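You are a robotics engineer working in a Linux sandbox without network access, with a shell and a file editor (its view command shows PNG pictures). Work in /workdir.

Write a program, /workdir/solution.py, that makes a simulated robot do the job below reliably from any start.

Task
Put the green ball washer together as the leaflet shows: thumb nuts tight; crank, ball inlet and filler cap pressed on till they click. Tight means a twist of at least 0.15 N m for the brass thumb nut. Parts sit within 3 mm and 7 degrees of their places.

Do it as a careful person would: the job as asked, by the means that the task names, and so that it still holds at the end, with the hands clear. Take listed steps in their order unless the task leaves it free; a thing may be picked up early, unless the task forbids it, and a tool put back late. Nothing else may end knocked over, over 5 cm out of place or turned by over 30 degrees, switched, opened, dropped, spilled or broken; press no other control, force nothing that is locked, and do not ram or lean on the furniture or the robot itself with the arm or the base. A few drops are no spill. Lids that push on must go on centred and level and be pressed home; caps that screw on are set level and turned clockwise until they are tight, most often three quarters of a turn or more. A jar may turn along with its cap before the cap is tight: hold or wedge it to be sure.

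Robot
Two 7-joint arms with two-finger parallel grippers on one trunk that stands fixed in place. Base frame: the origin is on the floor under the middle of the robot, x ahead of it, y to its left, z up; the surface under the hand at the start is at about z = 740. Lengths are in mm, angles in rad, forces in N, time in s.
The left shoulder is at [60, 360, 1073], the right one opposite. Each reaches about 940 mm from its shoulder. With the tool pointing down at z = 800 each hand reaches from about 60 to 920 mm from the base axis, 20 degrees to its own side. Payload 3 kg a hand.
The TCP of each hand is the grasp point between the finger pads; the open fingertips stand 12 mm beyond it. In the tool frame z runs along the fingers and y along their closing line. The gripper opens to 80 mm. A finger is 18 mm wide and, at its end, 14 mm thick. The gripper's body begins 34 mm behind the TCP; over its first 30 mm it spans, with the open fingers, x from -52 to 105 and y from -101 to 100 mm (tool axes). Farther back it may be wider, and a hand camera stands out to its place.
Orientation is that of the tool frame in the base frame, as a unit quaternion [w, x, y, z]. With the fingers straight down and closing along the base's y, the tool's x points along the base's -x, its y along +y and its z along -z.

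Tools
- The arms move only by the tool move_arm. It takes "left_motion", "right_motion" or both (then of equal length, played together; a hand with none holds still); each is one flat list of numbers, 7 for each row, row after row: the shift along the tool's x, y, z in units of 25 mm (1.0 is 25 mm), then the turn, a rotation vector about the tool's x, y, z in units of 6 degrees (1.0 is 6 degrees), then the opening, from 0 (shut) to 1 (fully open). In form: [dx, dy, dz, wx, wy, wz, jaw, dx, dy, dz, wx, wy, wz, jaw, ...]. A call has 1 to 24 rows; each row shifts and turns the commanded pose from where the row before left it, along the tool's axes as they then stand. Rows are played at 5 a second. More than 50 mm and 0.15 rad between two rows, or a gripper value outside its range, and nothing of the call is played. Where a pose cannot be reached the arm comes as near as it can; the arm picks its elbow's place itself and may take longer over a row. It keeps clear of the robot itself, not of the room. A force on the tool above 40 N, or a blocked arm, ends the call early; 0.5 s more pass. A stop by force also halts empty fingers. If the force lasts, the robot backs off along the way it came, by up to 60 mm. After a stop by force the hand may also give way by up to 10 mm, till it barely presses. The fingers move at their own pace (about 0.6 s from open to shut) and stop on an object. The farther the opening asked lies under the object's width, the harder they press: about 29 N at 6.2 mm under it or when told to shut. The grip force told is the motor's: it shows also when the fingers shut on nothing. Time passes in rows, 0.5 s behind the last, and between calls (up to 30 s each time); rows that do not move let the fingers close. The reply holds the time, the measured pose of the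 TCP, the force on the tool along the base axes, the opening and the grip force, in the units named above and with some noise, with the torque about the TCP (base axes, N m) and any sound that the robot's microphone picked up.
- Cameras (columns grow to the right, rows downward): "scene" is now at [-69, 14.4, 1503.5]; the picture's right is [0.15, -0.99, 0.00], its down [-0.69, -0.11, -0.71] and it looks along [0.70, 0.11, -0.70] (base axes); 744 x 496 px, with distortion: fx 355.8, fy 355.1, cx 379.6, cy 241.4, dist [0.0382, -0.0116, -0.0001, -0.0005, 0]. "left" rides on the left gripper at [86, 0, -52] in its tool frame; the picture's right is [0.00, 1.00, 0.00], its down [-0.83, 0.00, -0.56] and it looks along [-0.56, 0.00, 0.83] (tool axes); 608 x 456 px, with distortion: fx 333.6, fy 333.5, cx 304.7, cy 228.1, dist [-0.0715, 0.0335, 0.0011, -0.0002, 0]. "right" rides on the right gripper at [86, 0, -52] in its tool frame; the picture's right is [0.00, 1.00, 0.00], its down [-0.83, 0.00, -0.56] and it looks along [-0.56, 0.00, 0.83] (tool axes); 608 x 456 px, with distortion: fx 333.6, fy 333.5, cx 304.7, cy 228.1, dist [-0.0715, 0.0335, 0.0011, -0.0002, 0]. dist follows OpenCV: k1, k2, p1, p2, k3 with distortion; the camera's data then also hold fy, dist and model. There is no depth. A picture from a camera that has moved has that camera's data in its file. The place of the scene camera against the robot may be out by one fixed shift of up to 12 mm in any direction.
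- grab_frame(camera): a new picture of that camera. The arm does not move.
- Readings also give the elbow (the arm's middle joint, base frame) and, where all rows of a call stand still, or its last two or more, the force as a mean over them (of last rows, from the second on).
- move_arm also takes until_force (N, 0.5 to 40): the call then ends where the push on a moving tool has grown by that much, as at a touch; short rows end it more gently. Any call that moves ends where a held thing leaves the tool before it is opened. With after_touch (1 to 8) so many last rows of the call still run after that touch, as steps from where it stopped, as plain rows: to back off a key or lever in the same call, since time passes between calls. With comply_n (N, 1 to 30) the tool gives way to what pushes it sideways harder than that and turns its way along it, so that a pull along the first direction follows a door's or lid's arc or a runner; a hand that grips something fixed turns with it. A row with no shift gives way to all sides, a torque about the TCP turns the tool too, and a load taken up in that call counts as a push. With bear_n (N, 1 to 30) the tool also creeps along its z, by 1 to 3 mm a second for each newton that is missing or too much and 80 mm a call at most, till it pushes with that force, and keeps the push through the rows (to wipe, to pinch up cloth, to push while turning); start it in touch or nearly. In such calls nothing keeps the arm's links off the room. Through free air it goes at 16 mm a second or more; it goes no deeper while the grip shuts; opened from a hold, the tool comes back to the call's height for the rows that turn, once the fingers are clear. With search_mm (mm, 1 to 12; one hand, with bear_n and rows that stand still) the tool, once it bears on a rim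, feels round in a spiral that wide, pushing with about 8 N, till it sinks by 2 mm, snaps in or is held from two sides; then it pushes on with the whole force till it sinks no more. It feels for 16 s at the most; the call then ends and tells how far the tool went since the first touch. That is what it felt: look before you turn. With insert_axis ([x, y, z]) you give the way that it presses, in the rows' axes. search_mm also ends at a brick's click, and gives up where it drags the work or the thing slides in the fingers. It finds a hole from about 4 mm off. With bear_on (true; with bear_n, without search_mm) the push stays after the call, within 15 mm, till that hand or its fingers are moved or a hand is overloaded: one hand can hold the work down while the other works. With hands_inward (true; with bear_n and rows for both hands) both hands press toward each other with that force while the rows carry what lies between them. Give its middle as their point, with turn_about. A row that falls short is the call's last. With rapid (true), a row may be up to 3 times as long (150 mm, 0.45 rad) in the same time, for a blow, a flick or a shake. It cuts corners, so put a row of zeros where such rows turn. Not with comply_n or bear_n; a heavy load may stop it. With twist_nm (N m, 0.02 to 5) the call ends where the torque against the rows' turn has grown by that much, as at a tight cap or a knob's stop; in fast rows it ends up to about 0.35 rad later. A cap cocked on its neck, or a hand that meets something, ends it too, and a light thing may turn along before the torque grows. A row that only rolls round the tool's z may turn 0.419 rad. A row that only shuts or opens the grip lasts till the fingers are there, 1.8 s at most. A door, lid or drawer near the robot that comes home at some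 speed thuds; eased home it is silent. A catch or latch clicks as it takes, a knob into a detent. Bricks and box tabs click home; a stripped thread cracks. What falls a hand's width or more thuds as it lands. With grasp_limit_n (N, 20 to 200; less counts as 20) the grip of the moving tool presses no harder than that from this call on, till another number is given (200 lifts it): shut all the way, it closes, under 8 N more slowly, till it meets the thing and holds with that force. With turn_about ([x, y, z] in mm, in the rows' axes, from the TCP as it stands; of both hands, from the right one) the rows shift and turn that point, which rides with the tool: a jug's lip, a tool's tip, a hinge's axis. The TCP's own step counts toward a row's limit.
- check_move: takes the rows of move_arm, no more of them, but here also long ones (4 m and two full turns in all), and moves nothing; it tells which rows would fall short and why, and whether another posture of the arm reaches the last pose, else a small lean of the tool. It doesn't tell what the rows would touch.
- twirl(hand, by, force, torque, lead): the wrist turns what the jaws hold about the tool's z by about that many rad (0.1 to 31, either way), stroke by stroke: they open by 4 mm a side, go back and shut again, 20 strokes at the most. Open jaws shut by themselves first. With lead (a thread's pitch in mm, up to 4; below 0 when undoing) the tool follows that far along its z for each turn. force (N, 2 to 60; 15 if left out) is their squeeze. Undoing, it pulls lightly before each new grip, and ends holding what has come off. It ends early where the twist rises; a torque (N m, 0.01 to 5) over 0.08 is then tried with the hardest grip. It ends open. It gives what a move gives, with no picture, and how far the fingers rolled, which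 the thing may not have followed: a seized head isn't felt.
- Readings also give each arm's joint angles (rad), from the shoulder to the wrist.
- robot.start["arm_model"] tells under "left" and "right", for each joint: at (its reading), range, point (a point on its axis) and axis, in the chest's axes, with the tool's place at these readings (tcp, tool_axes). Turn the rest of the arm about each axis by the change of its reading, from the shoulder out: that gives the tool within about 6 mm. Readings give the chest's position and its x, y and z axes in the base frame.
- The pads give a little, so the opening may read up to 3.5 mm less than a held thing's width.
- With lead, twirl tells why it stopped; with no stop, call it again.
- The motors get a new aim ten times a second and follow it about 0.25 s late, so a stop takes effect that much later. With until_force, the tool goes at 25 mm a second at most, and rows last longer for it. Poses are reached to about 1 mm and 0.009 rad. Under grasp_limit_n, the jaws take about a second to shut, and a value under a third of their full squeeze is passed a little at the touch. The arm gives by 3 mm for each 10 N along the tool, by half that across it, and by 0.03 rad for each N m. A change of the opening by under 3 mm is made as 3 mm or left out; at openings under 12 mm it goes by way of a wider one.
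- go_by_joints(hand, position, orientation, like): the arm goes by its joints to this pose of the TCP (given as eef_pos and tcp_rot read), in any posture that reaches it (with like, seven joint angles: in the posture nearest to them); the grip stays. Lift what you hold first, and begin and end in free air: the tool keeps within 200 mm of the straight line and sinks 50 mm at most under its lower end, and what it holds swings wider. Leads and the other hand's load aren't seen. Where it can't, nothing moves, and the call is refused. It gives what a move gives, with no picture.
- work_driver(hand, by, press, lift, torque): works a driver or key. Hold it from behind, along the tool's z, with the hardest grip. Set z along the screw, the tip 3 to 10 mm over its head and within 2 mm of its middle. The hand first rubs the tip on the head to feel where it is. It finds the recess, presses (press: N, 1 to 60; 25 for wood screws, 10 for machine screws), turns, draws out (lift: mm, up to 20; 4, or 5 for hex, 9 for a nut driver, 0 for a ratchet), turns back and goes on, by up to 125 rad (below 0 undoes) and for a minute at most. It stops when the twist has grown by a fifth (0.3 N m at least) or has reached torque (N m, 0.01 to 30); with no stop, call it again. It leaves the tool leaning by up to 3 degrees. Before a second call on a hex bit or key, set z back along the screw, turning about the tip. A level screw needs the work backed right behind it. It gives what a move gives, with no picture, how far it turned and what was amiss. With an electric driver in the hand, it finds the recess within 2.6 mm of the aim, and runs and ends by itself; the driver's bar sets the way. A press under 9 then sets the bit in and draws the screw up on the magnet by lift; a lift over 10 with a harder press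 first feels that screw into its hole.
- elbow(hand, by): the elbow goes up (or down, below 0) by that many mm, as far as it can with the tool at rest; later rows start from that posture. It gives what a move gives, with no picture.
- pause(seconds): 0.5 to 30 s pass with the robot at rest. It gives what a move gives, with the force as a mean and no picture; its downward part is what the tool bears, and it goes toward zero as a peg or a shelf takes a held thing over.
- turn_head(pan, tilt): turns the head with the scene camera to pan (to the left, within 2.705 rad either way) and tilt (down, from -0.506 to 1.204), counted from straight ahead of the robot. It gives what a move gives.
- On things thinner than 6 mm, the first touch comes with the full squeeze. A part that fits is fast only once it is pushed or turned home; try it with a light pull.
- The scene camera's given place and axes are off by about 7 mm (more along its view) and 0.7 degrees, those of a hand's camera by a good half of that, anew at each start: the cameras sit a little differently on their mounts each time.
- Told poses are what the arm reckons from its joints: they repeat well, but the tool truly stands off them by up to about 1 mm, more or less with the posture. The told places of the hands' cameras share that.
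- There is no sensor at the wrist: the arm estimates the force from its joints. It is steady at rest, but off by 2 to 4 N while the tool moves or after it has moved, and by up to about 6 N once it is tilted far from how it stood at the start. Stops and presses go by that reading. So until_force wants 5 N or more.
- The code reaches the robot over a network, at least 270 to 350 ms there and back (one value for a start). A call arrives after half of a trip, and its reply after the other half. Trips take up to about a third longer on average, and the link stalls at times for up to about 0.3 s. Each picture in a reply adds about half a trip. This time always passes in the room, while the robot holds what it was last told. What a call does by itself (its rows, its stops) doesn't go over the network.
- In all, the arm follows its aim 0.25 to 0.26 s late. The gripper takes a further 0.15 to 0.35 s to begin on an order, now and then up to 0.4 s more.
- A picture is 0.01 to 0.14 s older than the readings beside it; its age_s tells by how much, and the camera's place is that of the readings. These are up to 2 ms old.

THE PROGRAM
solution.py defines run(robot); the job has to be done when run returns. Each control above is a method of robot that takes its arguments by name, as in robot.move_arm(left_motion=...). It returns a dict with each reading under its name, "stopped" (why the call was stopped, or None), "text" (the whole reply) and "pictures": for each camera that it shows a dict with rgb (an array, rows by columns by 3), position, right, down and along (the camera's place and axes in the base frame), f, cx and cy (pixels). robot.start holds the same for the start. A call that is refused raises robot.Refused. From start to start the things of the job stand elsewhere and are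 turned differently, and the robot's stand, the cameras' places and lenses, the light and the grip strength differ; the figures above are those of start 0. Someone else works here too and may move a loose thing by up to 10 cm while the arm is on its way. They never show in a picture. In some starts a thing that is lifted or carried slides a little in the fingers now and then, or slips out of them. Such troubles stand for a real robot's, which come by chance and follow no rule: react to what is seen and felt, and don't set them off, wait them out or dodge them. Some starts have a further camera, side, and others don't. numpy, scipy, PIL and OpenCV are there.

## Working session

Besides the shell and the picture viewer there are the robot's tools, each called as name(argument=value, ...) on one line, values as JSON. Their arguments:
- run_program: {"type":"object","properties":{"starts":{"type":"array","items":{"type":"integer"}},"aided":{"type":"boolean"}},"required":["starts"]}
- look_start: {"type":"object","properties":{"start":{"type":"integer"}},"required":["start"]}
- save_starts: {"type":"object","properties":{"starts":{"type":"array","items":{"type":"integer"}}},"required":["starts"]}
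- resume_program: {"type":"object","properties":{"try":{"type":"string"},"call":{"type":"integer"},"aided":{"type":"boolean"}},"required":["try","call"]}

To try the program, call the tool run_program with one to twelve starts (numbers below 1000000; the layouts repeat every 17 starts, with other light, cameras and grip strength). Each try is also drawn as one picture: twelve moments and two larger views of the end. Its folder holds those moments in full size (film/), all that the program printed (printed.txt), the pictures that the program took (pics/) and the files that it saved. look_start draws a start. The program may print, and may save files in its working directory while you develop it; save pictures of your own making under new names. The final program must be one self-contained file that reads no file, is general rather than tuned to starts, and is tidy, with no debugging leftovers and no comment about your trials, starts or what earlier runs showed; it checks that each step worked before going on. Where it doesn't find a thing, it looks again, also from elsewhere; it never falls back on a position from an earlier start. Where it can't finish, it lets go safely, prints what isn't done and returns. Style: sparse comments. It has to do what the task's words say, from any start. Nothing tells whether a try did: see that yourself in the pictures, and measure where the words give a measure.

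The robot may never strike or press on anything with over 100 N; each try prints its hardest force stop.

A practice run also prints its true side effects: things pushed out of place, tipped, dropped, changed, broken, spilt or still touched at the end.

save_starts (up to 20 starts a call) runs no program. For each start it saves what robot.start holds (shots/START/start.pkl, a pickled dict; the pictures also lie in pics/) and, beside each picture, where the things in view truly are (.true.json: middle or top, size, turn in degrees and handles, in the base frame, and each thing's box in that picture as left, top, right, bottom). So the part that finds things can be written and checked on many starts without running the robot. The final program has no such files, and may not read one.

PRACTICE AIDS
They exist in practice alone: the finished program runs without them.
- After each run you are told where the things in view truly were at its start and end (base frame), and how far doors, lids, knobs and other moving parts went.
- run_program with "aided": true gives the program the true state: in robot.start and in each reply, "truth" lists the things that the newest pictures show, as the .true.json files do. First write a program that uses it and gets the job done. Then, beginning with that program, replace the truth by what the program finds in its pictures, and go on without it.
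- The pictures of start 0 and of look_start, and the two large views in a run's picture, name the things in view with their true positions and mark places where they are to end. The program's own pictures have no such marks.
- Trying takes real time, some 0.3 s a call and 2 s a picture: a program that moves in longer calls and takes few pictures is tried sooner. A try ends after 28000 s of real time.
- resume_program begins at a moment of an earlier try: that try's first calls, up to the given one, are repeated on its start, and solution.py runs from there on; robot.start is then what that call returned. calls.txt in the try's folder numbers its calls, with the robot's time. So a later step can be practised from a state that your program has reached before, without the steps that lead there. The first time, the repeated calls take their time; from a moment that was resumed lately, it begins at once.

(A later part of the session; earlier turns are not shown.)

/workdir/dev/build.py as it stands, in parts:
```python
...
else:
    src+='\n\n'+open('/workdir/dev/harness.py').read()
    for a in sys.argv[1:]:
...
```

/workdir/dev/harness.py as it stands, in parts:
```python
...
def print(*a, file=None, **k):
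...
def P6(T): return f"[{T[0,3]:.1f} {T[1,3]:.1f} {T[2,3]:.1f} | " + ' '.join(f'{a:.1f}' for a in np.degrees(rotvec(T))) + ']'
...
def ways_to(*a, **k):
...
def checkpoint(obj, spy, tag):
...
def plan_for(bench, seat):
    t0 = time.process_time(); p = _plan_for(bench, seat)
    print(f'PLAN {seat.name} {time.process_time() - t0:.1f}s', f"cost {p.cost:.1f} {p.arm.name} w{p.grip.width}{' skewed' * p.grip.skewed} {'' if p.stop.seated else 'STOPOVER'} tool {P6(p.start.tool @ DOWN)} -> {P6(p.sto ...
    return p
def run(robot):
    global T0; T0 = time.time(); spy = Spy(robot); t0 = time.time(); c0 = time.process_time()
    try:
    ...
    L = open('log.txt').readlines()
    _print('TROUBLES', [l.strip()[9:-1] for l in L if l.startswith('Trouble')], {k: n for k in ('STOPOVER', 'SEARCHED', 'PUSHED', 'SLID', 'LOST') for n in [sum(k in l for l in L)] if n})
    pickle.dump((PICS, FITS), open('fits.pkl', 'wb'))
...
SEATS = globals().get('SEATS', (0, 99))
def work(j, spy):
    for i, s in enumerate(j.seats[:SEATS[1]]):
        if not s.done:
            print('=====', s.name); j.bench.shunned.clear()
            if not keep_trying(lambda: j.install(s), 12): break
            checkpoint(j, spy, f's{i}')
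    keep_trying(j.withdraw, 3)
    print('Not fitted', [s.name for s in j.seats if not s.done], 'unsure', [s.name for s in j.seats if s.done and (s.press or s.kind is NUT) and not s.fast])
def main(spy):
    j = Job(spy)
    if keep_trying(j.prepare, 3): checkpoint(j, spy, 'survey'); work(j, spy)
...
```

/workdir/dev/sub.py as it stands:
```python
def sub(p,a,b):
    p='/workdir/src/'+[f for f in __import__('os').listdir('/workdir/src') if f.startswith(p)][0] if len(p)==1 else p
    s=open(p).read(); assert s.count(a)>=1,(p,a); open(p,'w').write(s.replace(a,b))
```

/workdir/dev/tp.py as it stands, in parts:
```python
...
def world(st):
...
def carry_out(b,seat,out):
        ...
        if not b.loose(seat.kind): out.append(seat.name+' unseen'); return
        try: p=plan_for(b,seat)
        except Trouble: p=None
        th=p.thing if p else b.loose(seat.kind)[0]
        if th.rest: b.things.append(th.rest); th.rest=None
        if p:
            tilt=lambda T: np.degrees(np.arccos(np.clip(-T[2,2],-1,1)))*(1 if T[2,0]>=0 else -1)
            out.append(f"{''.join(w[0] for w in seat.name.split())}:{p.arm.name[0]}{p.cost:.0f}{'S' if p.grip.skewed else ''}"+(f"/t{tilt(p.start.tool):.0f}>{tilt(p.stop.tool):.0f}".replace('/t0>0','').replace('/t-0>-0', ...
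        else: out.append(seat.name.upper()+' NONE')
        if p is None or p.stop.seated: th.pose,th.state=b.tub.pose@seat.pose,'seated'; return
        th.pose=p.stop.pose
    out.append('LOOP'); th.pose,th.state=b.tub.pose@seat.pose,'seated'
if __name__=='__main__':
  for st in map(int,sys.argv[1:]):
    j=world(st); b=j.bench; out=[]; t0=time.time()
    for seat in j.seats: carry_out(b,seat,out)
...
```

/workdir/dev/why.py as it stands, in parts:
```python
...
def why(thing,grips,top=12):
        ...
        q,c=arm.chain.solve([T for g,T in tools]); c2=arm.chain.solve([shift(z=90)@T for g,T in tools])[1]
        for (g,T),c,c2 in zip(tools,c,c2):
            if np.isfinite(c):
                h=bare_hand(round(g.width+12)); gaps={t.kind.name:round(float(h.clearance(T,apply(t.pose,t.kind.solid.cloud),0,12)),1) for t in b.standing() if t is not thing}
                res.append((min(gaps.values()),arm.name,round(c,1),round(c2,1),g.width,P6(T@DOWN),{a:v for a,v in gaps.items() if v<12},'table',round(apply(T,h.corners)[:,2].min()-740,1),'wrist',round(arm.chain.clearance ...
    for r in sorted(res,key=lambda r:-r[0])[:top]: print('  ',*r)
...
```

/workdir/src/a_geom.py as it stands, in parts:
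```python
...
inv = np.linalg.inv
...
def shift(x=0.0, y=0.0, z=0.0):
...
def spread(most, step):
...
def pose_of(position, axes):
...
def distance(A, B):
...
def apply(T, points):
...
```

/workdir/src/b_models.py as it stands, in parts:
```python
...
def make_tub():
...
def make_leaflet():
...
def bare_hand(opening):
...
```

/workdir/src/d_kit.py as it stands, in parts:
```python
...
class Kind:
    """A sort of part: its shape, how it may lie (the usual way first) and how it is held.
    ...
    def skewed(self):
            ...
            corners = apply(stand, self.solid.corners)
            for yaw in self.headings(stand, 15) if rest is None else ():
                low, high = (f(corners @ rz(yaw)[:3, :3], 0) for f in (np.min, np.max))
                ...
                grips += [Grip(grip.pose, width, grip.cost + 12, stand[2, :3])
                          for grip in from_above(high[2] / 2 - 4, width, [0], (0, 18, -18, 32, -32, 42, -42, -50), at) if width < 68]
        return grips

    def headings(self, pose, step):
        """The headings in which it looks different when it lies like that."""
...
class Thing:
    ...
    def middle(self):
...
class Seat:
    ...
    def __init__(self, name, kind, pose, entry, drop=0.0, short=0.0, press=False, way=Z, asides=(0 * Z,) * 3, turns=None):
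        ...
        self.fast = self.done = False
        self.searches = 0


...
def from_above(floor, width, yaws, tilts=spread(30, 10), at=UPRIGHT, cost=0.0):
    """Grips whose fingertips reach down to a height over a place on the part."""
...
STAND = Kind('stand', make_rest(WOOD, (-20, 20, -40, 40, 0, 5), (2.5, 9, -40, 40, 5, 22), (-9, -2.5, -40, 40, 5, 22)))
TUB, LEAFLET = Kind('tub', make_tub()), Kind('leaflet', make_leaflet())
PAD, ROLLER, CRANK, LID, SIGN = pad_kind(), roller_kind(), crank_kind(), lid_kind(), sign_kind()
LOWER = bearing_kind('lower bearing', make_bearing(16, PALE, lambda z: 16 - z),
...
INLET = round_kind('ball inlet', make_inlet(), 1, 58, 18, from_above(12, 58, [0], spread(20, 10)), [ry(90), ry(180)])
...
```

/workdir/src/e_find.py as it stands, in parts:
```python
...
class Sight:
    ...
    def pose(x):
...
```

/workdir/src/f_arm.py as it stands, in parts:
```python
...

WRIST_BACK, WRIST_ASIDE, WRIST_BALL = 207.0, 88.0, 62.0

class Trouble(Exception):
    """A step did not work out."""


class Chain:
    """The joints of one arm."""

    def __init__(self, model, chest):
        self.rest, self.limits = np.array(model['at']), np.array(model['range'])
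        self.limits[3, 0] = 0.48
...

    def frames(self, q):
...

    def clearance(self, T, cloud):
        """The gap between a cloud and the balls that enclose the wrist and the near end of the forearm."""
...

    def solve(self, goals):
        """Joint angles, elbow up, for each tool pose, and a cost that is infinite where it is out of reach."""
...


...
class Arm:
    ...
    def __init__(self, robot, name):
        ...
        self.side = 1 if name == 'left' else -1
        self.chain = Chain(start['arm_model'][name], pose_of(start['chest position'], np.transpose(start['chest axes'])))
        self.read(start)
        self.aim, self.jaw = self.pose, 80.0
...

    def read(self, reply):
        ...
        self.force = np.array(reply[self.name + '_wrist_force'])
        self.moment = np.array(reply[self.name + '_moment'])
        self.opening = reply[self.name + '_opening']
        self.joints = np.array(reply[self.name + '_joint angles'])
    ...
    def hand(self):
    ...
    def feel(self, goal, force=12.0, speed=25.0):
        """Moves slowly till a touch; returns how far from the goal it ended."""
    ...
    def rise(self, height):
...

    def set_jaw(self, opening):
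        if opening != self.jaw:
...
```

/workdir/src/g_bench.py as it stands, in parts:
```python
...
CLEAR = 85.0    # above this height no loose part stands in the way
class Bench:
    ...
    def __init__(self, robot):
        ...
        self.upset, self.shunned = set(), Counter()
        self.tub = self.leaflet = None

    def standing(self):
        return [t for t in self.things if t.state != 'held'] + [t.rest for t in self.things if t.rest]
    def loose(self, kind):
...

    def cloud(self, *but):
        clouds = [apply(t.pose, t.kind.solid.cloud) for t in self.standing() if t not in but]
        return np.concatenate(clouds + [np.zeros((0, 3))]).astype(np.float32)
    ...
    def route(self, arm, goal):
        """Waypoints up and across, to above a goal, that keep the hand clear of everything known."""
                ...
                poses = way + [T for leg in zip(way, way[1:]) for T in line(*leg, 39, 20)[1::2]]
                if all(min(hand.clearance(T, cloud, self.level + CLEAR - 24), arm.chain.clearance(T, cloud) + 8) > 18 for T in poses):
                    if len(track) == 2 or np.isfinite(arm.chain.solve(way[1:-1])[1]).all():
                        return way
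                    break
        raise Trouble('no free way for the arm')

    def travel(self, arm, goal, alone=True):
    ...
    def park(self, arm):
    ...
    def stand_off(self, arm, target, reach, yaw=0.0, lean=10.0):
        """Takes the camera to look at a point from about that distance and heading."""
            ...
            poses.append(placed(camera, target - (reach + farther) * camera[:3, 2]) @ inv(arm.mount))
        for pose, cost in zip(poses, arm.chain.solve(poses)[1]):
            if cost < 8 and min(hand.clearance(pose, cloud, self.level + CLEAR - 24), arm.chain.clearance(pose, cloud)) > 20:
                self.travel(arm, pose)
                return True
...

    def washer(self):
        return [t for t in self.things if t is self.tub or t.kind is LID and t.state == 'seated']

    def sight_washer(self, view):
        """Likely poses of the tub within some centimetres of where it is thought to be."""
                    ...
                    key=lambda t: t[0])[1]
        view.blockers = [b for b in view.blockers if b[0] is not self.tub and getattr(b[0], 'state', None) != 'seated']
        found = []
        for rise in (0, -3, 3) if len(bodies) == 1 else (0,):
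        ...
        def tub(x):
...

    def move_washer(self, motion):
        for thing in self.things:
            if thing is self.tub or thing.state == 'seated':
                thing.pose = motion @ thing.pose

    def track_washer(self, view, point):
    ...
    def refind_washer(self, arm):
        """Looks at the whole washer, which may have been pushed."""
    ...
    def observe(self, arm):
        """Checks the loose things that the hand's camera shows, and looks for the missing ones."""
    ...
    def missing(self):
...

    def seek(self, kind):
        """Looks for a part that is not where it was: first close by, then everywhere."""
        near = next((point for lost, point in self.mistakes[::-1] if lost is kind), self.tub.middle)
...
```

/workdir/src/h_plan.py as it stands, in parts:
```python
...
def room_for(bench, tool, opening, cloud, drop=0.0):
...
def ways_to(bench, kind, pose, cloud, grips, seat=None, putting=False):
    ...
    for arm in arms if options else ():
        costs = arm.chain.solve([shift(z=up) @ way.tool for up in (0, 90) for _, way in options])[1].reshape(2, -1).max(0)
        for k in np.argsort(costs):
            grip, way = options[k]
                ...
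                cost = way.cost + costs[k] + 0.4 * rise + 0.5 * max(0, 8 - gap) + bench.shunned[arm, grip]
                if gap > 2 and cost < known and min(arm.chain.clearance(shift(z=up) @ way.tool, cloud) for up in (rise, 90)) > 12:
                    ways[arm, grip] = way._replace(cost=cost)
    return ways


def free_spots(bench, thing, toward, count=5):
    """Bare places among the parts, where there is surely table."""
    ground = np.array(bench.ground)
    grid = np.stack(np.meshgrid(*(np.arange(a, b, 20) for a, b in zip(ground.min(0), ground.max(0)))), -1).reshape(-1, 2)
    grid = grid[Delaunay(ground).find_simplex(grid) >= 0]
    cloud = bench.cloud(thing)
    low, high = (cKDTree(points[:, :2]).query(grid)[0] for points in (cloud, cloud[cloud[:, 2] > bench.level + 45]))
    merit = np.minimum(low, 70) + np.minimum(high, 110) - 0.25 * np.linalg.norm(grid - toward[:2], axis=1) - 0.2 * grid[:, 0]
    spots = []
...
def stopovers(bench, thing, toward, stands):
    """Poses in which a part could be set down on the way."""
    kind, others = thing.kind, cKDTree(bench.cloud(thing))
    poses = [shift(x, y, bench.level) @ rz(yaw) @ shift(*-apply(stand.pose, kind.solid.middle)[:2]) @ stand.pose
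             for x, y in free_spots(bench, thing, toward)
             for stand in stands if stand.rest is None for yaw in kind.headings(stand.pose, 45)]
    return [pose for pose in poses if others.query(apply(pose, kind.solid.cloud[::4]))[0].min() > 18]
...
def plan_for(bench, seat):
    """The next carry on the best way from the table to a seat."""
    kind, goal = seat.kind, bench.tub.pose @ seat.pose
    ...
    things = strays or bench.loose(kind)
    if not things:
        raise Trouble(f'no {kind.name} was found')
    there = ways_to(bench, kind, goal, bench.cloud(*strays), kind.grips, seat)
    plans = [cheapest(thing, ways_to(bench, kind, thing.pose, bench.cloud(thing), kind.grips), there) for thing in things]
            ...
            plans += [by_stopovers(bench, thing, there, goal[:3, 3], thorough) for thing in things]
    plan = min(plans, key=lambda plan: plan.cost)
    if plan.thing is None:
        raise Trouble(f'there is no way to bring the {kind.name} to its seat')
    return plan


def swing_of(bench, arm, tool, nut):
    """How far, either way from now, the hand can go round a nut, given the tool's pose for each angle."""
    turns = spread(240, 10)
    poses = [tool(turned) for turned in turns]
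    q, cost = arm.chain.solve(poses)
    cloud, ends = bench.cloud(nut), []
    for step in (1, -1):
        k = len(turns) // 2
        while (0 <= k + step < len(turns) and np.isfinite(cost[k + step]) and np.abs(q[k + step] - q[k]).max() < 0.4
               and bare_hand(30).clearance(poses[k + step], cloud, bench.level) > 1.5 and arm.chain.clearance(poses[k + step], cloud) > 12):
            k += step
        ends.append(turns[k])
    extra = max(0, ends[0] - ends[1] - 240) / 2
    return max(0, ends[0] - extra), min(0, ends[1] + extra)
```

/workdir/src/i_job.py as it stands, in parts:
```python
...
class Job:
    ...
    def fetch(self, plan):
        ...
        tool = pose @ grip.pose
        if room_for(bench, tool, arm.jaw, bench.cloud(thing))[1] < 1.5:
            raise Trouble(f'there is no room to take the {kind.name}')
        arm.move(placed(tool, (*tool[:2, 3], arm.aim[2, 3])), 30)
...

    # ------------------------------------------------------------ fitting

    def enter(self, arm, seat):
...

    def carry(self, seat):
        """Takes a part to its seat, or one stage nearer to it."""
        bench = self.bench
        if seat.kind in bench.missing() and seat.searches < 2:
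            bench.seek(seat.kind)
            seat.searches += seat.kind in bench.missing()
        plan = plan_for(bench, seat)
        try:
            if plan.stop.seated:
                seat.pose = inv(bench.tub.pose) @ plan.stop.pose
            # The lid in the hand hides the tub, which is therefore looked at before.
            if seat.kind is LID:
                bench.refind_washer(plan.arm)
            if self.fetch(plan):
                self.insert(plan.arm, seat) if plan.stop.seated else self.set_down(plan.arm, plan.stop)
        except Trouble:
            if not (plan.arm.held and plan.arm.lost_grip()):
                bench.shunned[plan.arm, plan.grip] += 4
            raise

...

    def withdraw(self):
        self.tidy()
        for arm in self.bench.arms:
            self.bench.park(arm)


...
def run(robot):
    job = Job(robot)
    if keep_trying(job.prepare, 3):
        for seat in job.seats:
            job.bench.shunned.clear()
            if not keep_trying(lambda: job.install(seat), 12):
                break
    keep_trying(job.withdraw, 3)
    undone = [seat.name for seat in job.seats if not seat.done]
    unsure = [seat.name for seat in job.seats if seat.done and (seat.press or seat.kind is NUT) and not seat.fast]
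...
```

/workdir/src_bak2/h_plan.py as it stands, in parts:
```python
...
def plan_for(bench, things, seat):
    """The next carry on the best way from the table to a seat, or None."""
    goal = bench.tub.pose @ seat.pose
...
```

```bash
cd /workdir; export OMP_NUM_THREADS=1 OPENBLAS_NUM_THREADS=1; cat > /tmp/p4.py <<'EOF'
exec(open('/workdir/dev/sub.py').read())
s=open('/workdir/src/f_arm.py').read()
a=s.index('    def clearance(self, T, cloud)'); b=s.index('    def solve(')
s=s[:a]+'''    def clearance(self, q, cloud):
        """The least gap, in some postures, between a cloud and the balls that enclose the wrist and the near forearm."""
        R, tool, points, axes = self.frames(np.reshape(q, (-1, 7)))
        along, knuckle, forearm, inner = R[..., 2], points[:, 5], self.side * axes[:, 4], -self.side * axes[:, 5]
        spine = [tool - 247 * along, tool - 157 * along, tool - 207 * along, knuckle - 8 * inner, knuckle + 85 * inner,
                 knuckle + 170 * forearm + 20 * inner, knuckle + 260 * forearm]
        centres = np.concatenate([np.linspace(a, b, 5) for a, b in zip(spine, spine[1:])]).reshape(-1, 3)
        high = cloud[cloud[:, 2] > centres[:, 2].min() - WRIST_BALL - 30]
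        return cdist(high, centres).min(initial=np.inf) - WRIST_BALL

'''+s[b:]
s=s.replace('WRIST_BACK, WRIST_ASIDE, WRIST_BALL = 207.0, 88.0, 62.0','WRIST_BALL = 52.0')
s=s.replace('''    def __init__(self, model, chest):
        self.rest,''','''    def __init__(self, model, chest, side):
        self.side = side
        self.rest,''')
s=s.replace('''        self.chain = Chain(start['arm_model'][name], pose_of(start['chest position'], np.transpose(start['chest axes'])))
''','''        chest = pose_of(start['chest position'], np.transpose(start['chest axes']))
        self.chain = Chain(start['arm_model'][name], chest, self.side)
''')
s=s.replace('''        self.moment = np.array(reply[self.name + '_moment'])
''','''        self.moment = np.array(reply[self.name + '_moment'])  #dbg
''')
s=s.replace('''    def set_jaw(self, opening):''','''    def wrist_passes(self, cloud, depth):
        """Whether the wrist stays clear when the hand sinks that far, if need be with the elbow raised."""
        if self.chain.clearance(self.joints, cloud + depth * Z) < 8:
            self.read(self.robot.elbow(hand=self.name, by=200))
        return self.chain.clearance(self.joints, cloud + depth * Z) > 3

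    def set_jaw(self, opening):''')
open('/workdir/src/f_arm.py','w').write(s)
sub('g','''                if all(min(hand.clearance(T, cloud, self.level + CLEAR - 24), arm.chain.clearance(T, cloud) + 8) > 18 for T in poses):
                    if len(track) == 2 or np.isfinite(arm.chain.solve(way[1:-1])[1]).all():
                        return way
                    break
''','''                if all(hand.clearance(T, cloud, self.level + CLEAR - 24) > 18 for T in poses):
                    q, costs = arm.chain.solve(poses)
                    if len(track) > 2 and np.isinf(costs[1:len(way) - 1]).any():
                        break
                    if arm.chain.clearance(q, cloud) > 22:
                        return way
''')
sub('g','''        for pose, cost in zip(poses, arm.chain.solve(poses)[1]):
            if cost < 8 and min(hand.clearance(pose, cloud, self.level + CLEAR - 24), arm.chain.clearance(pose, cloud)) > 20:
''','''        for pose, q, cost in zip(poses, *arm.chain.solve(poses)):
            if cost < 8 and hand.clearance(pose, cloud, self.level + CLEAR - 24) > 20 and arm.chain.clearance(q, cloud) > 28:
''')
sub('h','''        costs = arm.chain.solve([shift(z=up) @ way.tool for up in (0, 90) for _, way in options])[1].reshape(2, -1).max(0)
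''','''        q, costs = arm.chain.solve([shift(z=up) @ way.tool for _, way in options for up in (0, 90)])
        q, costs = q.reshape(-1, 2, 7), costs.reshape(-1, 2).max(1)
''')
sub('h','''                if gap > 2 and cost < known and min(arm.chain.clearance(shift(z=up) @ way.tool, cloud) for up in (rise, 90)) > 12:
                    ways[arm, grip] = way._replace(cost=cost)
''','''                if gap > 2 and cost < known:
                    wrist = arm.chain.clearance(q[k], cloud - rise * Z)
                    cost += 0.4 * max(0, 28 - wrist)
                    if wrist > 10 and cost < known:
                        ways[arm, grip] = way._replace(cost=cost)
''')
sub('h','''               and bare_hand(30).clearance(poses[k + step], cloud, bench.level) > 1.5 and arm.chain.clearance(poses[k + step], cloud) > 12):
''','''               and bare_hand(30).clearance(poses[k + step], cloud, bench.level) > 1.5
               and arm.chain.clearance(q[k + step], cloud) > 18):
''')
sub('d','''            for yaw in self.headings(stand, 15) if rest is None else ():''','''            for yaw in self.headings(stand, 7.5) if rest is None else ():''')
sub('d','''                          for grip in from_above(high[2] / 2 - 4, width, [0], (0, 18, -18, 32, -32, 42, -42, -50), at) if width < 68]''',
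'''                          for grip in from_above(high[2] / 2 - 4, width, [0], spread(48, 8), at) if width < 68]''')
sub('d','''TUB, LEAFLET = Kind('tub', make_tub()), Kind('leaflet', make_leaflet())
''','''TUB = Kind('tub', make_tub(), grips=from_above(89, 11, (90, -90), [0], shift(-85)))
LEAFLET = Kind('leaflet', make_leaflet())
''')
sub('i','''        if room_for(bench, tool, arm.jaw, bench.cloud(thing))[1] < 1.5:
''','''        cloud = bench.cloud(thing)
        if room_for(bench, tool, arm.jaw, cloud)[1] < 1.5 or not arm.wrist_passes(cloud, (hover - tool)[2, 3]):
''')
EOF
python3 /tmp/p4.py; sed -i 's/round(arm.chain.clearance(T,cloud))/round(min(99,arm.chain.clearance(qq,cloud)))/; s/for (g,T),c,c2 in zip(tools,c,c2)/for (g,T),qq,c,c2 in zip(tools,q,c,c2)/' dev/why.py; (python3 dev/tp.py 0 1 2 3 4 5 6 7 8 > /tmp/a.txt &  python3 dev/tp.py 9 10 11 12 13 14 15 16 > /tmp/b.txt; wait); cat /tmp/a.txt /tmp/b.txt
```

```text
0 11s fbp:l19/t-20>-20 nbp:l19/t30>30 rlb:r3 llb:r38S/t-24>-24@569,119 llb:l3 r:r2 rub:r1 lub:r3/t-10>-10 c:r2 l:l0 nrtn:r3 nltn:l3 fltn:l7 frtn:l20/t-16>-16 fc:l3 bi:l2 s:l0
1 15s fbp:l12/t-20>-20 nbp:l14/t-30>-30 rlb:r2 llb:r22@702,-123 llb:l5/t-10>-10 r:r2/t-10>-0 rub:r2 lub:r5/t-10>-10 c:r1 l:l0 nrtn:r3 nltn:r3 fltn:l3 frtn:l20/t-16>-16 fc:l3 bi:l2 s:l1
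2 28s fbp:l10/t-10>-10 nbp:l12/t-10>-10 rlb:r21@645,-146 rlb:r3 llb:r35S/t-16>-16@565,94 llb:l3 r:r3 rub:r1 lub:r20/t-10>-10@665,-166 lub:l2/t-10>-10 c:r2 l:l0 nrtn:r3 nltn:l3 fltn:l5 frtn:r21/t-16>-16 fc:l3 bi:l2 s:l6/t-20>-20
3 12s fbp:l10/t-10>-10 nbp:l11 rlb:r2 llb:r24/t-20>-20@584,-157 llb:l3 r:r2 rub:r1 lub:l3/t-10>-10 c:r2 l:l1 nrtn:r3 nltn:r3 fltn:l5 frtn:r21/t-16>-16 fc:l3 bi:l2 s:l4/t-20>-20
4 28s fbp:l10/t-10>-10 nbp:l20/t30>30 rlb:r18@590,-171 rlb:l2 llb:r20/t-10>-10@590,-171 llb:l2 r:r3/t-20>-0 rub:r1 lub:r3/t-10>-10 c:r2 l:l2 nrtn:r3 nltn:r3 fltn:l5 frtn:r22/t-16>-16 fc:l3 bi:l2 s:l1
5 15s fbp:l11/t-10>-10 nbp:l15 rlb:r3 llb:r18@588,-144 llb:l3 r:r4/t-20>-0 rub:r1 lub:r3/t-10>-10 c:r2 l:l2 nrtn:r3 nltn:r3 fltn:l12 frtn:r22/t-16>-16 fc:l3 bi:l2 s:l6/t-30>-30
6 14s fbp:l10/t-10>-10 nbp:l12 rlb:r3 llb:r28/t30>30@553,20 llb:l3 r:r5/t-30>-0 rub:r1 lub:r3/t-10>-10 c:r2 l:l0 nrtn:r3 nltn:l3 fltn:l3 frtn:l20/t-16>-16 fc:l3 bi:l2 s:l6/t-20>-20
7 25s fbp:l10/t-10>-10 nbp:l12/t-10>-10 rlb:r19/t-10>-10@592,-48 rlb:l2 llb:r31S/t-8>-8@592,-48 llb:l2 r:l14/t-40>-0 rub:r3/t-10>-10 lub:l5/t-20>-20 c:r8/t-20>-20 l:l0 nrtn:r3 nltn:l3 fltn:l3 frtn:l7 fc:l3 bi:l2 s:l2/t-10>-10
8 7s fbp:l12/t-20>-20 nbp:l18 rlb:r3 llb:r20/t-30>-30 r:r2 rub:r1 lub:r3/t-10>-10 c:r2 l:l1 nrtn:r3 nltn:r3 fltn:l3 frtn:l21/t-16>-16 fc:l3 bi:l2 s:l0
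9 14s fbp:l9 nbp:l15 rlb:l5/t-10>-10 llb:r27/t-30>-30@715,-30 llb:l2 r:l21/t-30>-0 rub:l2 lub:l13/t-30>-30 c:r6/t-20>-20 l:l0 nrtn:l3 nltn:l3 fltn:l3 frtn:l20/t-16>-16 fc:l3 bi:l2 s:l0
10 23s fbp:l11/t-10>-10 nbp:l42S/t-16>-16@536,-72 nbp:r10 rlb:r5 llb:r17@581,-147 llb:l2 r:r3/t-10>-0 rub:r1 lub:r3/t-10>-10 c:r2 l:l1 nrtn:r3 nltn:r3 fltn:l23/t-24>-24 frtn:r22/t-8>-8 fc:l3 bi:l2 s:l1
11 29s fbp:l32@690,342 fbp:l10/t-10>-10 nbp:l30/t30>30 rlb:r6 llb:r48S/t32>32@583,-118 llb:l2 r:r3/t-10>-0 rub:r1 lub:r3/t-10>-10 c:r1 l:l2 nrtn:r3 nltn:r3 fltn:l3 frtn:r21/t-16>-16 fc:l3 bi:l2 s:l1
12 15s fbp:l10 nbp:l15/t20>20 rlb:r30/t-10>-10@715,-27 rlb:l3 LEFT LOWER BEARING NONE r:l10/t-40>-0 rub:r3/t-10>-10 lub:l9/t-30>-30 c:r7/t-20>-20 l:l0 nrtn:l3 nltn:l3 fltn:l3 frtn:r24/t24>24 fc:l3 bi:l2 s:l1
13 19s fbp:l12/t-10>-10 nbp:l14/t-20>-20 rlb:r19@556,-108 rlb:l2 llb:r5/t-10>-10 r:r2/t-10>-0 rub:r1 lub:r4/t-10>-10 c:r2 l:l2 nrtn:l3 nltn:r3 fltn:l21/t-16>-16 frtn:r22/t-16>-16 fc:l3 bi:l2 s:l0
14 11s fbp:l11/t-10>-10 nbp:l20 rlb:l5/t-10>-10 llb:r50S/t48>48@632,-174 llb:l7 r:l5/t-40>-0 rub:l1 lub:l9/t-30>-30 c:r7/t-20>-20 l:l0 nrtn:l3 nltn:l3 fltn:l3 frtn:l6 fc:l3 bi:l2 s:l1
15 14s fbp:l10/t-10>-10 nbp:l12/t10>10 rlb:r5 llb:r30/t-30>-30@631,-255 llb:r7/t-10>-10 r:r2/t-10>-0 rub:r1 lub:r3/t-10>-10 c:r1 l:l1 nrtn:r3 nltn:l3 fltn:l20/t-16>-16 frtn:r22/t-16>-16 fc:l3 bi:l2 s:l0
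16 8s fbp:l10/t-10>-10 nbp:l14/t-30>-30 rlb:r2 llb:l8/t-10>-10 r:r3 rub:r1 lub:r3/t-10>-10 c:r1 l:l1 nrtn:r3 nltn:r3 fltn:l4 frtn:r22/t-8>-8 fc:l3 bi:l2 s:l1
```

```bash
cd /workdir; export OMP_NUM_THREADS=1 OPENBLAS_NUM_THREADS=1; grep -h "^PLAN" runs/031_start119/log.txt runs/031_start121/log.txt runs/031_start126/log.txt runs/027_start112/log.txt| grep "bearing\|pad" | cut -c1-170; cat dev/mc.py
```

```text
PLAN far brush pad 0.3s cost 19.0 left w4  tool [811.4 197.9 802.1 | -15.0 -16.1 -85.2] -> [801.5 50.1 840.6 | -15.7 -15.7 -89.0]
PLAN near brush pad 0.4s cost 19.6 left w50  tool [906.9 281.9 801.8 | 37.3 12.4 -139.0] -> [638.8 50.2 840.3 | 0.0 30.0 -0.2]
PLAN far brush pad 0.3s cost 10.2 left w50  tool [783.1 223.5 800.1 | -1.4 -9.9 -16.3] -> [801.0 49.2 838.6 | 0.0 -10.0 0.0]
PLAN near brush pad 0.4s cost 12.1 left w50  tool [844.7 235.3 800.1 | -1.4 -9.9 -16.3] -> [638.0 48.6 838.6 | -15.7 -0.0 -179.3]
PLAN right lower bearing 6.9s cost 21.2 right w33.6 STOPOVER tool [674.0 -106.0 755.1 | 0.0 -0.0 94.1] -> [644.5 -146.7 755.6 | 0.0 -0.0 90.0]
PLAN right lower bearing 0.9s cost 2.8 right w13.8  tool [644.5 -146.7 757.6 | 0.0 -0.0 0.0] -> [719.9 -3.0 809.6 | 0.0 -0.0 0.1]
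PLAN left lower bearing 2.0s cost 44.7 right w22.02609631823384 skewed STOPOVER tool [821.4 -75.1 759.8 | 13.6 -30.0 47.6] -> [704.5 -106.7 759.8 | 29.2 -22.4 101.9]
PLAN left lower bearing 0.9s cost 6.5 right w13.8  tool [704.5 -106.7 759.1 | 7.9 -7.9 89.8] -> [719.1 102.0 811.1 | -0.0 -10.0 -0.1]
PLAN left lower bearing 0.9s cost 6.7 right w13.8  tool [703.7 -104.4 759.1 | 9.3 -6.9 106.0] -> [719.1 102.0 811.1 | -0.0 -10.0 -0.1]
PLAN right upper bearing 0.3s cost 1.4 right w13.8  tool [662.1 -205.8 767.6 | -0.0 -0.0 -4.0] -> [719.5 -3.0 835.6 | -0.0 -0.0 -0.0]
PLAN left upper bearing 4.8s cost 19.8 right w33.6 STOPOVER tool [806.8 -116.5 771.1 | 6.5 -8.6 73.8] -> [664.5 -166.7 771.1 | 3.9 -9.5 44.9]
PLAN left upper bearing 0.2s cost 2.5 left w13.8  tool [664.5 -166.7 769.1 | -3.9 -9.5 -44.9] -> [719.5 102.1 837.1 | -0.0 -10.0 -0.1]
PLAN left upper bearing 0.3s cost 2.5 left w13.8  tool [670.6 -147.3 769.1 | -3.8 -9.5 -43.4] -> [719.5 102.1 837.1 | -0.0 -10.0 -0.1]
PLAN far brush pad 0.4s cost 10.1 left w50  tool [851.4 264.9 800.4 | -0.1 -10.0 -0.6] -> [801.6 150.1 838.9 | 0.0 -10.0 0.0]
PLAN near brush pad 0.4s cost 12.4 left w50  tool [855.0 381.8 800.4 | -1.4 -9.9 -15.9] -> [638.6 150.1 838.9 | -15.7 -0.0 -179.3]
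PLAN right lower bearing 7.6s cost 19.2 right w33.6 STOPOVER tool [741.5 23.2 758.9 | 6.6 -8.5 75.8] -> [591.6 -46.9 757.4 | 3.9 -9.5 44.9]
PLAN right lower bearing 0.9s cost 2.4 left w13.8  tool [591.6 -46.9 758.0 | -0.0 -0.0 -45.0] -> [720.5 97.7 810.0 | 0.0 -0.0 0.1]
PLAN left lower bearing 2.7s cost 30.6 right w33.6 STOPOVER tool [780.0 -16.6 761.8 | 3.6 -4.1 82.3] -> [591.6 -46.9 761.8 | 2.0 -4.7 45.0]
PLAN left lower bearing 0.7s cost 2.3 left w13.8  tool [591.6 -46.9 758.0 | -0.0 -0.0 -45.0] -> [719.3 202.9 810.0 | 0.0 -0.0 0.1]
PLAN right upper bearing 0.3s cost 3.0 right w13.8  tool [719.4 -134.0 770.9 | 2.8 -9.7 32.0] -> [719.7 97.6 837.4 | 0.0 -10.0 0.1]
PLAN left upper bearing 0.2s cost 4.9 left w13.8  tool [659.0 -194.1 771.9 | -2.5 -19.9 -13.9] -> [719.7 202.9 838.5 | -0.1 -20.0 -0.3]
PLAN far brush pad 0.4s cost 10.8 left w50  tool [802.1 332.6 799.9 | 1.7 -9.9 19.8] -> [802.0 51.1 838.4 | 0.0 -10.0 0.2]
PLAN near brush pad 0.5s cost 26.9 left w50  tool [873.9 178.1 799.9 | -1.6 -9.9 -18.5] -> [638.0 50.6 838.4 | -15.7 -0.0 -179.2]
PLAN right lower bearing 1.4s cost 4.9 right w13.8  tool [722.4 -183.6 757.2 | -0.0 -0.0 -27.6] -> [720.5 -0.9 809.4 | 0.0 -0.0 0.2]
PLAN left lower bearing 8.9s cost 17.4 right w33.6 STOPOVER tool [712.6 -72.0 755.4 | 0.0 -0.0 81.1] -> [580.5 -146.7 755.4 | 0.0 -0.0 45.0]
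PLAN left lower bearing 1.2s cost 2.3 left w13.8  tool [580.5 -146.7 757.4 | -0.0 -0.0 -45.0] -> [720.3 102.9 809.4 | -0.0 -0.0 -0.0]
PLAN right upper bearing 0.3s cost 1.2 right w13.8  tool [804.3 -314.2 767.4 | -0.0 -0.0 -1.7] -> [720.3 -1.9 835.4 | -0.0 -0.0 -0.0]
PLAN right upper bearing 0.3s cost 1.4 right w13.8  tool [716.3 -235.0 767.4 | -0.0 -0.0 -7.7] -> [720.3 -1.9 835.4 | -0.0 -0.0 -0.0]
"""mc.py mode n seed: planning under noise / moved / dropped parts"""
exec(open('/workdir/dev/tp.py').read().split("if __name__")[0])
mode,n,seed=sys.argv[1],int(sys.argv[2]),int(sys.argv[3])
def free(b,t,pose,gap):
    m=apply(pose,t.kind.solid.middle)
    return b.on_table(m,0) and cKDTree(b.cloud(t,t.rest)[:,:2]).query(apply(pose,t.kind.solid.cloud)[:,:2])[0].min()>gap
def case(k):
    rng=np.random.default_rng(k); st=k%17; j=world(st); b=j.bench
    dz=rng.normal(0,.8); b.level+=dz
    for t in b.things:
        N=shift(*t.middle)@shift(*rng.normal(0,1,2),dz)@rz(rng.normal(0,1.5 if t.state=='loose' else .3))@shift(*-t.middle)
        t.pose=N@t.pose
        if t.rest: t.rest.pose=N@t.rest.pose
    i=rng.integers(0,len(j.seats))
    if len(sys.argv)>4: i=rng.choice(eval(sys.argv[4]))
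    for seat in j.seats[:i]:
        t=min(b.loose(seat.kind),key=lambda t:t.middle[0]+rng.normal(0,40))
        if t.rest: b.things.append(t.rest); t.rest=None
        t.pose,t.state=b.tub.pose@seat.pose,'seated'
    seat=j.seats[i]; L=b.loose(seat.kind); t=L[rng.integers(len(L))]
    b.things=[u for u in b.things if u not in L or u is t or seat.kind is NUT and rng.random()<.5]
    if mode!='noise':
        if mode=='drop' and t.rest: b.things.append(t.rest); t.rest=None
        for _ in range(300):
            if mode=='move':
                a=rng.uniform(0,6.28); N=shift(*rng.uniform(60,100)*np.array([np.cos(a),np.sin(a)])); pose=N@t.pose
            else:
                stands=[s for s in t.kind.stands if s.rest is None]; s=stands[rng.integers(len(stands))].pose
                f=rng.random(); p=(t.middle*(1-f)+f*(b.tub.pose@seat.pose)[:3,3])[:2]+rng.normal(0,22,2)
                pose=shift(*p,b.level)@rz(rng.uniform(0,360))@shift(*-apply(s,t.kind.solid.middle)[:2])@s
            if free(b,t,pose,15 if mode=='move' else 3): break
        t.pose=pose
        if t.rest: t.rest.pose=N@t.rest.pose
    seat.thing=t
    return j,seat,t
if __name__=='__main__':
  bad=0
  for k in range(seed,seed+n):
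    j,seat,t=case(k); b=j.bench; out=[]; t0=time.time()
    near=min((cKDTree(apply(u.pose,u.kind.solid.cloud)[:,:2]).query(apply(t.pose,t.kind.solid.cloud)[:,:2])[0].min(),u.kind.name) for u in b.standing() if u is not t and u is not t.rest)
    desc=f"{k} L{k%17} {t.kind.name} {t.middle[:2].round()} up {np.round(t.pose[2,:3]).astype(int)} yaw {heading(t.pose):.0f} near {near[1]} {near[0]:.0f}"
    carry_out(b,seat,out); fail='NONE' in out[-1] or 'LOOP' in out[-1]; bad+=fail
    print('BAD' if fail else 'ok ',desc,f'{time.time()-t0:.0f}s',' '.join(out),flush=True)
  print('failed',bad,'of',n)
```

```bash
cd /workdir; export OMP_NUM_THREADS=1 OPENBLAS_NUM_THREADS=1; cat > /tmp/p5.py <<'EOF'
exec(open('/workdir/dev/sub.py').read())
sub('f','''    """A step did not work out."""
''','''    """A step did not work out."""


class Stuck(Exception):
    """The job cannot go on."""
''')
sub('g','''        self.tub = self.leaflet = None
''','''        self.tub = self.leaflet = None
        self.place = None    # where the washer belongs, while it is moved aside
''')
sub('g','''    def move_washer(self, motion):
        for thing in self.things:
            if thing is self.tub or thing.state == 'seated':
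                thing.pose = motion @ thing.pose
''','''    def move_washer(self, motion):
        for thing in self.assembly():
            thing.pose = motion @ thing.pose
''')
sub('g','''    def washer(self):
        return [t for t in self.things if t is self.tub or t.kind is LID and t.state == 'seated']

''','')
sub('g','''    def cloud(self, *but):
''','''    def assembly(self):
        return [t for t in self.things if t is self.tub or t.state == 'seated']

    def washer(self):
        """The tub, and the lid once it is on."""
        return [t for t in self.assembly() if t.kind in (TUB, LID)]

    def cloud(self, *but):
''')
sub('g','''        view.blockers = [b for b in view.blockers if b[0] is not self.tub and getattr(b[0], 'state', None) != 'seated']
''','''        view.blockers = [blocker for blocker in view.blockers if blocker[0] not in self.assembly()]
''')
sub('h','''def free_spots(bench, thing, toward, count=5):
    """Bare places among the parts, where there is surely table."""
''','''def free_spots(bench, thing, cloud, toward, count=5):
    """Places clear of a cloud among the parts, where there is surely table."""
''')
sub('h','''    cloud = bench.cloud(thing)
    low, high = (cKDTree''','''    low, high = (cKDTree''')
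sub('h','''    kind, others = thing.kind, cKDTree(bench.cloud(thing))
''','''    kind, cloud = thing.kind, bench.cloud(thing)
    if bench.place is not None:
        cloud = np.r_[cloud, apply(bench.place, TUB.solid.cloud)]
    others = cKDTree(cloud)
''')
sub('h','free_spots(bench, thing, toward)\n','free_spots(bench, thing, cloud, toward)\n')
sub('h','''    """The next carry on the best way from the table to a seat."""''','''    """The next carry on the best way from the table to a seat, or None."""''')
sub('h','''    if not things:
        raise Trouble(f'no {kind.name} was found')
''','')
sub('h','''    plan = min(plans, key=lambda plan: plan.cost)
    if plan.thing is None:
        raise Trouble(f'there is no way to bring the {kind.name} to its seat')
    return plan
''','''    plan = min(plans, key=lambda plan: plan.cost)
    return plan if plan.thing else None


def slides_freely(bench, place):
    """Whether the washer can be dragged to a place without meeting anything or leaving the table."""
    points = np.concatenate([apply(t.pose, t.kind.solid.cloud) for t in bench.assembly()])
    others, step = cKDTree(bench.cloud(*bench.assembly())), (place - bench.tub.pose)[:3, 3]
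    gaps = [others.query(points + part * step, distance_upper_bound=10)[0].min() for part in np.linspace(0, 1, 12)]
    return min(gaps[1:]) > min(6, gaps[0] - 1) and place[0, 3] > np.min(bench.ground, 0)[0] + 55


def better_place(bench, seat):
    """A place for the washer from which it does not bar the way to a part, or None."""
    if bench.place is None:
        bench.place = bench.tub.pose
    for ahead in (-45, -95, 45):
        place = bench.place @ shift(ahead)
        if distance(place, bench.tub.pose) > 15 and slides_freely(bench, place):
            step = shift(*(place - bench.tub.pose)[:3, 3])
            bench.move_washer(step)
            plan = plan_for(bench, seat)
            bench.move_washer(inv(step))
            if plan:
                return place
    return None
''')
sub('d','''        self.searches = 0
''','''        self.searches = self.dead_ends = 0
''')
sub('i','''    # ------------------------------------------------------------ fitting
''','''    def shove(self, place):
        """Drags the washer to a place by its rim or, once that is covered, by the lid's block or the ball inlet."""
        bench = self.bench
        handles = [(way.cost, *key, inv(bench.tub.pose) @ way.tool) for t in bench.assembly() if t.kind in (TUB, LID, INLET)
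                   for key, way in ways_to(bench, t.kind, t.pose, bench.cloud(t), t.kind.grips).items()]
        if not handles:
            raise Trouble('there is no hold on the washer')
        _, arm, grip, hold = min(handles, key=lambda handle: handle[0])
        bench.refind_washer(arm)
        arm.jaw = min(80, grip.width + 12)
        bench.travel(arm, bench.tub.pose @ hold)
        arm.set_jaw(0)
        start = arm.pose
        if arm.opening > 2:
            arm.feel(shift(*(place - bench.tub.pose)[:3, 3]) @ arm.aim, 25)
        bench.move_washer(shift(*(arm.pose - start)[:2, 3]))
        arm.set_jaw(grip.width + 12)
        arm.rise(40)
        bench.refind_washer(arm)

    def put_washer_back(self):
        bench = self.bench
        if bench.place is not None and distance(bench.tub.pose, bench.place) < 15:
            bench.place = None
        if bench.place is not None and slides_freely(bench, bench.place):
            self.shove(bench.place)
            return False
        return True

    # ------------------------------------------------------------ fitting
''')
sub('i','''        if seat.kind in bench.missing() and seat.searches < 2:
            bench.seek(seat.kind)
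            seat.searches += seat.kind in bench.missing()
        plan = plan_for(bench, seat)
        try:
''','''        if seat.kind in bench.missing() and seat.searches < 2:
            bench.seek(seat.kind)
            seat.searches += seat.kind in bench.missing()
        if not bench.loose(seat.kind):
            raise (Trouble if seat.searches < 2 else Stuck)(f'no {seat.kind.name} was found')
        plan = plan_for(bench, seat)
        if (plan is None or plan.grip.skewed and bench.shunned.total() >= 8) and self.make_way(seat):
            return
        if plan is None:
            seat.dead_ends += 1
            if seat.dead_ends > 1:
                raise Stuck(f'there is no way to bring the {seat.kind.name} to its seat')
            bench.look_anew(seat.kind)
            return
        try:
''')
sub('i','''    def carry(self, seat):
''','''    def make_way(self, seat):
        """Moves the washer aside if that lets a hand get at a part; tells whether it did."""
        place = better_place(self.bench, seat)
        if place is not None:
            self.shove(place)
            self.bench.shunned.clear()
        return place is not None

    def carry(self, seat):
''')
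sub('g','''    def seek(self, kind):
''','''    def look_anew(self, kind):
        """Takes a fresh look at the loose parts of a kind, which may lie otherwise than was thought."""
        self.upset.add(kind)
        for thing in self.loose(kind):
            arm, thing.range = self.arms[int(thing.middle[1] < self.tub.pose[1, 3])], np.inf
            arm.jaw = 80
            if self.stand_off(arm, thing.middle, 200):
                self.observe(arm)

    def seek(self, kind):
''')
sub('i','''    def withdraw(self):
''','''    def assemble(self):
        if not keep_trying(self.prepare, 3):
            raise Stuck('the table could not be surveyed')
        for seat in self.seats:
            self.bench.shunned.clear()
            if not keep_trying(lambda: self.install(seat), 14):
                raise Stuck(f'the {seat.name} could not be fitted')
            keep_trying(self.put_washer_back, 2)

    def withdraw(self):
''')
sub('i','''    if keep_trying(job.prepare, 3):
        for seat in job.seats:
            job.bench.shunned.clear()
            if not keep_trying(lambda: job.install(seat), 12):
                break
    keep_trying(job.withdraw, 3)
''','''    try:
        job.assemble()
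    except Stuck as stuck:
        print(f'Stopped: {stuck}.')
    keep_trying(job.withdraw, 3)
''')
sub('i','''        self.tidy()
        for arm in self.bench.arms:
''','''        self.tidy()
        keep_trying(self.put_washer_back, 2)
        for arm in self.bench.arms:
''')
H='/workdir/dev/harness.py'
sub(H,'''    for i, s in enumerate(j.seats[:SEATS[1]]):
        if not s.done:
            print('=====', s.name); j.bench.shunned.clear()
            if not keep_trying(lambda: j.install(s), 12): break
            checkpoint(j, spy, f's{i}')
''','''    try:
      for i, s in enumerate(j.seats[:SEATS[1]]):
        if not s.done:
            print('=====', s.name); j.bench.shunned.clear()
            if not keep_trying(lambda: j.install(s), 14): break
            keep_trying(j.put_washer_back, 2)
            checkpoint(j, spy, f's{i}')
    except Stuck as e: print('!! Stuck', e)
''')
sub(H,'''    print(f'PLAN {seat.name}''','''    if p is None: print(f'PLAN {seat.name} {time.process_time() - t0:.1f}s NONE'); return p
    print(f'PLAN {seat.name}''')
sub(H,'''def run(robot):
''','''_shove = Job.shove
def _s(self, place):
    print('SHOVE', P6(self.bench.tub.pose), '->', P6(place)); _shove(self, place); print('  shoved', P6(self.bench.tub.pose))
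Job.shove = _s
def run(robot):
''')
sub(H,"('STOPOVER', 'SEARCHED',","('STOPOVER', 'SHOVE', 'SEARCHED',")
sub('/workdir/dev/tp.py','''        try: p=plan_for(b,seat)
        except Trouble: p=None
''','''        p=plan_for(b,seat)
        if p is None:
            place=better_place(b,seat)
            if place is not None:
                out.append(f'SHOVE{(place-b.tub.pose)[0,3]:.0f}'); b.move_washer(place@inv(b.tub.pose))
                out.append('h%d'%sum(len(ways_to(b,t.kind,t.pose,b.cloud(t),t.kind.grips)) for t in b.assembly() if t.kind in (TUB,LID,INLET))); continue
''')
sub('/workdir/dev/tp.py','''        if p is None or p.stop.seated: th.pose,th.state=b.tub.pose@seat.pose,'seated'; return
''','''        if p is None or p.stop.seated:
            th.pose,th.state=b.tub.pose@seat.pose,'seated'
            if b.place is not None and p:
                out.append('back' if slides_freely(b,b.place) else 'NOBACK'); b.move_washer(b.place@inv(b.tub.pose)); b.place=None
            return
''')
EOF
python3 /tmp/p5.py; python3 --version; (python3 dev/tp.py 12 > /tmp/a.txt &  python3 dev/tp.py 11 14 > /tmp/b.txt; wait); cat /tmp/a.txt /tmp/b.txt
```

```text
Python 3.13.15
12 19s fbp:l10 nbp:l15/t20>20 rlb:r30/t-10>-10@715,-27 rlb:l3 SHOVE-45 h3 llb:l50S/t24>24@695,493 llb:l2 back r:l10/t-40>-0 rub:r3/t-10>-10 lub:l9/t-30>-30 c:r7/t-20>-20 l:l0 nrtn:l3 nltn:l3 fltn:l3 frtn:r24/t24>24 fc:l3 bi:l2 s:l1
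11 28s fbp:l32@690,342 fbp:l10/t-10>-10 nbp:l30/t30>30 rlb:r6 llb:r48S/t32>32@583,-118 llb:l2 r:r3/t-10>-0 rub:r1 lub:r3/t-10>-10 c:r1 l:l2 nrtn:r3 nltn:r3 fltn:l3 frtn:r21/t-16>-16 fc:l3 bi:l2 s:l1
14 11s fbp:l11/t-10>-10 nbp:l20 rlb:l5/t-10>-10 llb:r50S/t48>48@632,-174 llb:l7 r:l5/t-40>-0 rub:l1 lub:l9/t-30>-30 c:r7/t-20>-20 l:l0 nrtn:l3 nltn:l3 fltn:l3 frtn:l6 fc:l3 bi:l2 s:l1
```

```bash
cd /workdir; export OMP_NUM_THREADS=1 OPENBLAS_NUM_THREADS=1; cat > /tmp/r1.py <<'EOF'
exec(open('/workdir/dev/why.py').read())
for st in (0,12):
  j=world(st); b=j.bench
  for seat in j.seats[:9]:
    for n in range(4):
        p=plan_for(b,seat)
        if p is None: b.move_washer(shift(-45)); continue
        arm,th=p.arm,p.thing
        if th.rest: b.things.append(th.rest); th.rest=None
        arm.aim=arm.pose=shift(z=max(45,841-p.start.tool[2,3])+25)@p.start.tool; arm.held,arm.grip,arm.jaw,arm.opening=th,inv(p.grip.pose),0,p.grip.width; th.state='held'
        goal=shift(z=70*(1-seat.way[2]))@shift(*(seat.entry+10)*seat.way)@p.stop.tool if p.stop.seated else shift(z=95)@p.stop.tool
        t0=time.time(); w=b.route(arm,goal)
        print(seat.name,arm.name,f'{time.time()-t0:.2f}s',[(T[:3,3]-b.tub.pose[:3,3]).round().astype(int).tolist() for T in w],round(goal[2,3]-740))
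        arm.held=None
        if p.stop.seated: th.pose,th.state=b.tub.pose@seat.pose,'seated'; break
        th.pose,th.state=p.stop.pose,'loose'
  for arm in b.arms:
    arm.play=lambda poses,**k: print('   park',len(poses),P6(poses[-1])); arm.parked=False; b.park(arm)
EOF
python3 /tmp/r1.py
```

```text
far brush pad left 0.06s [[92, 147, 205], [125, 85, 205], [81, 0, 205]] 172
near brush pad left 0.11s [[188, 231, 205], [-12, 138, 205], [-125, 85, 205], [-81, 0, 205]] 172
right lower bearing right 0.05s [[-117, -127, 145], [0, -90, 145], [0, -52, 145]] 127
left lower bearing right 0.12s [[65, -108, 160], [-108, -87, 160], [-125, -85, 160], [-151, 69, 160]] 114
left lower bearing left 0.05s [[-151, 69, 160], [0, 90, 160], [0, 52, 160]] 127
roller right 0.06s [[83, -206, 190], [0, 0, 190]] 134
right upper bearing right 0.05s [[-58, -277, 145], [0, -52, 145]] 137
left upper bearing right 0.17s [[105, -359, 160], [0, 52, 160]] 138
crank right 0.02s [[-61, -210, 126], [42, -132, 142]] 142
lid left 0.04s [[-71, 208, 160], [6, 0, 160]] 147
   park 14 [430 470 1020|0 180 -0]
   park 16 [430 -470 1020|-0 180 0]
far brush pad left 0.08s [[115, 229, 205], [125, 85, 205], [81, 0, 205]] 168
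near brush pad left 0.09s [[175, 104, 205], [-23, 92, 205], [-125, 85, 205], [-81, 0, 205]] 171
right lower bearing right 0.02s [[40, -130, 126], [-5, -177, 111]] 111
right lower bearing left 0.04s [[-5, -177, 145], [0, -52, 145]] 127
left lower bearing left 0.07s [[182, -118, 130], [160, 203, 130]] 114
left lower bearing left 0.05s [[160, 203, 145], [0, 90, 145], [0, 52, 145]] 127
roller right 0.07s [[146, -251, 175], [0, -90, 175], [-3, 0, 175]] 134
right upper bearing right 0.05s [[40, -284, 145], [0, -52, 145]] 137
left upper bearing right 0.26s [[9, -332, 160], [4, -140, 160], [0, 52, 160]] 140
crank right 0.03s [[-65, -182, 126], [42, -132, 142]] 142
lid left 0.05s [[12, 185, 160], [6, 0, 160]] 147
   park 13 [430 470 1020|0 180 -0]
   park 19 [430 -470 1020|-0 180 -0]
```

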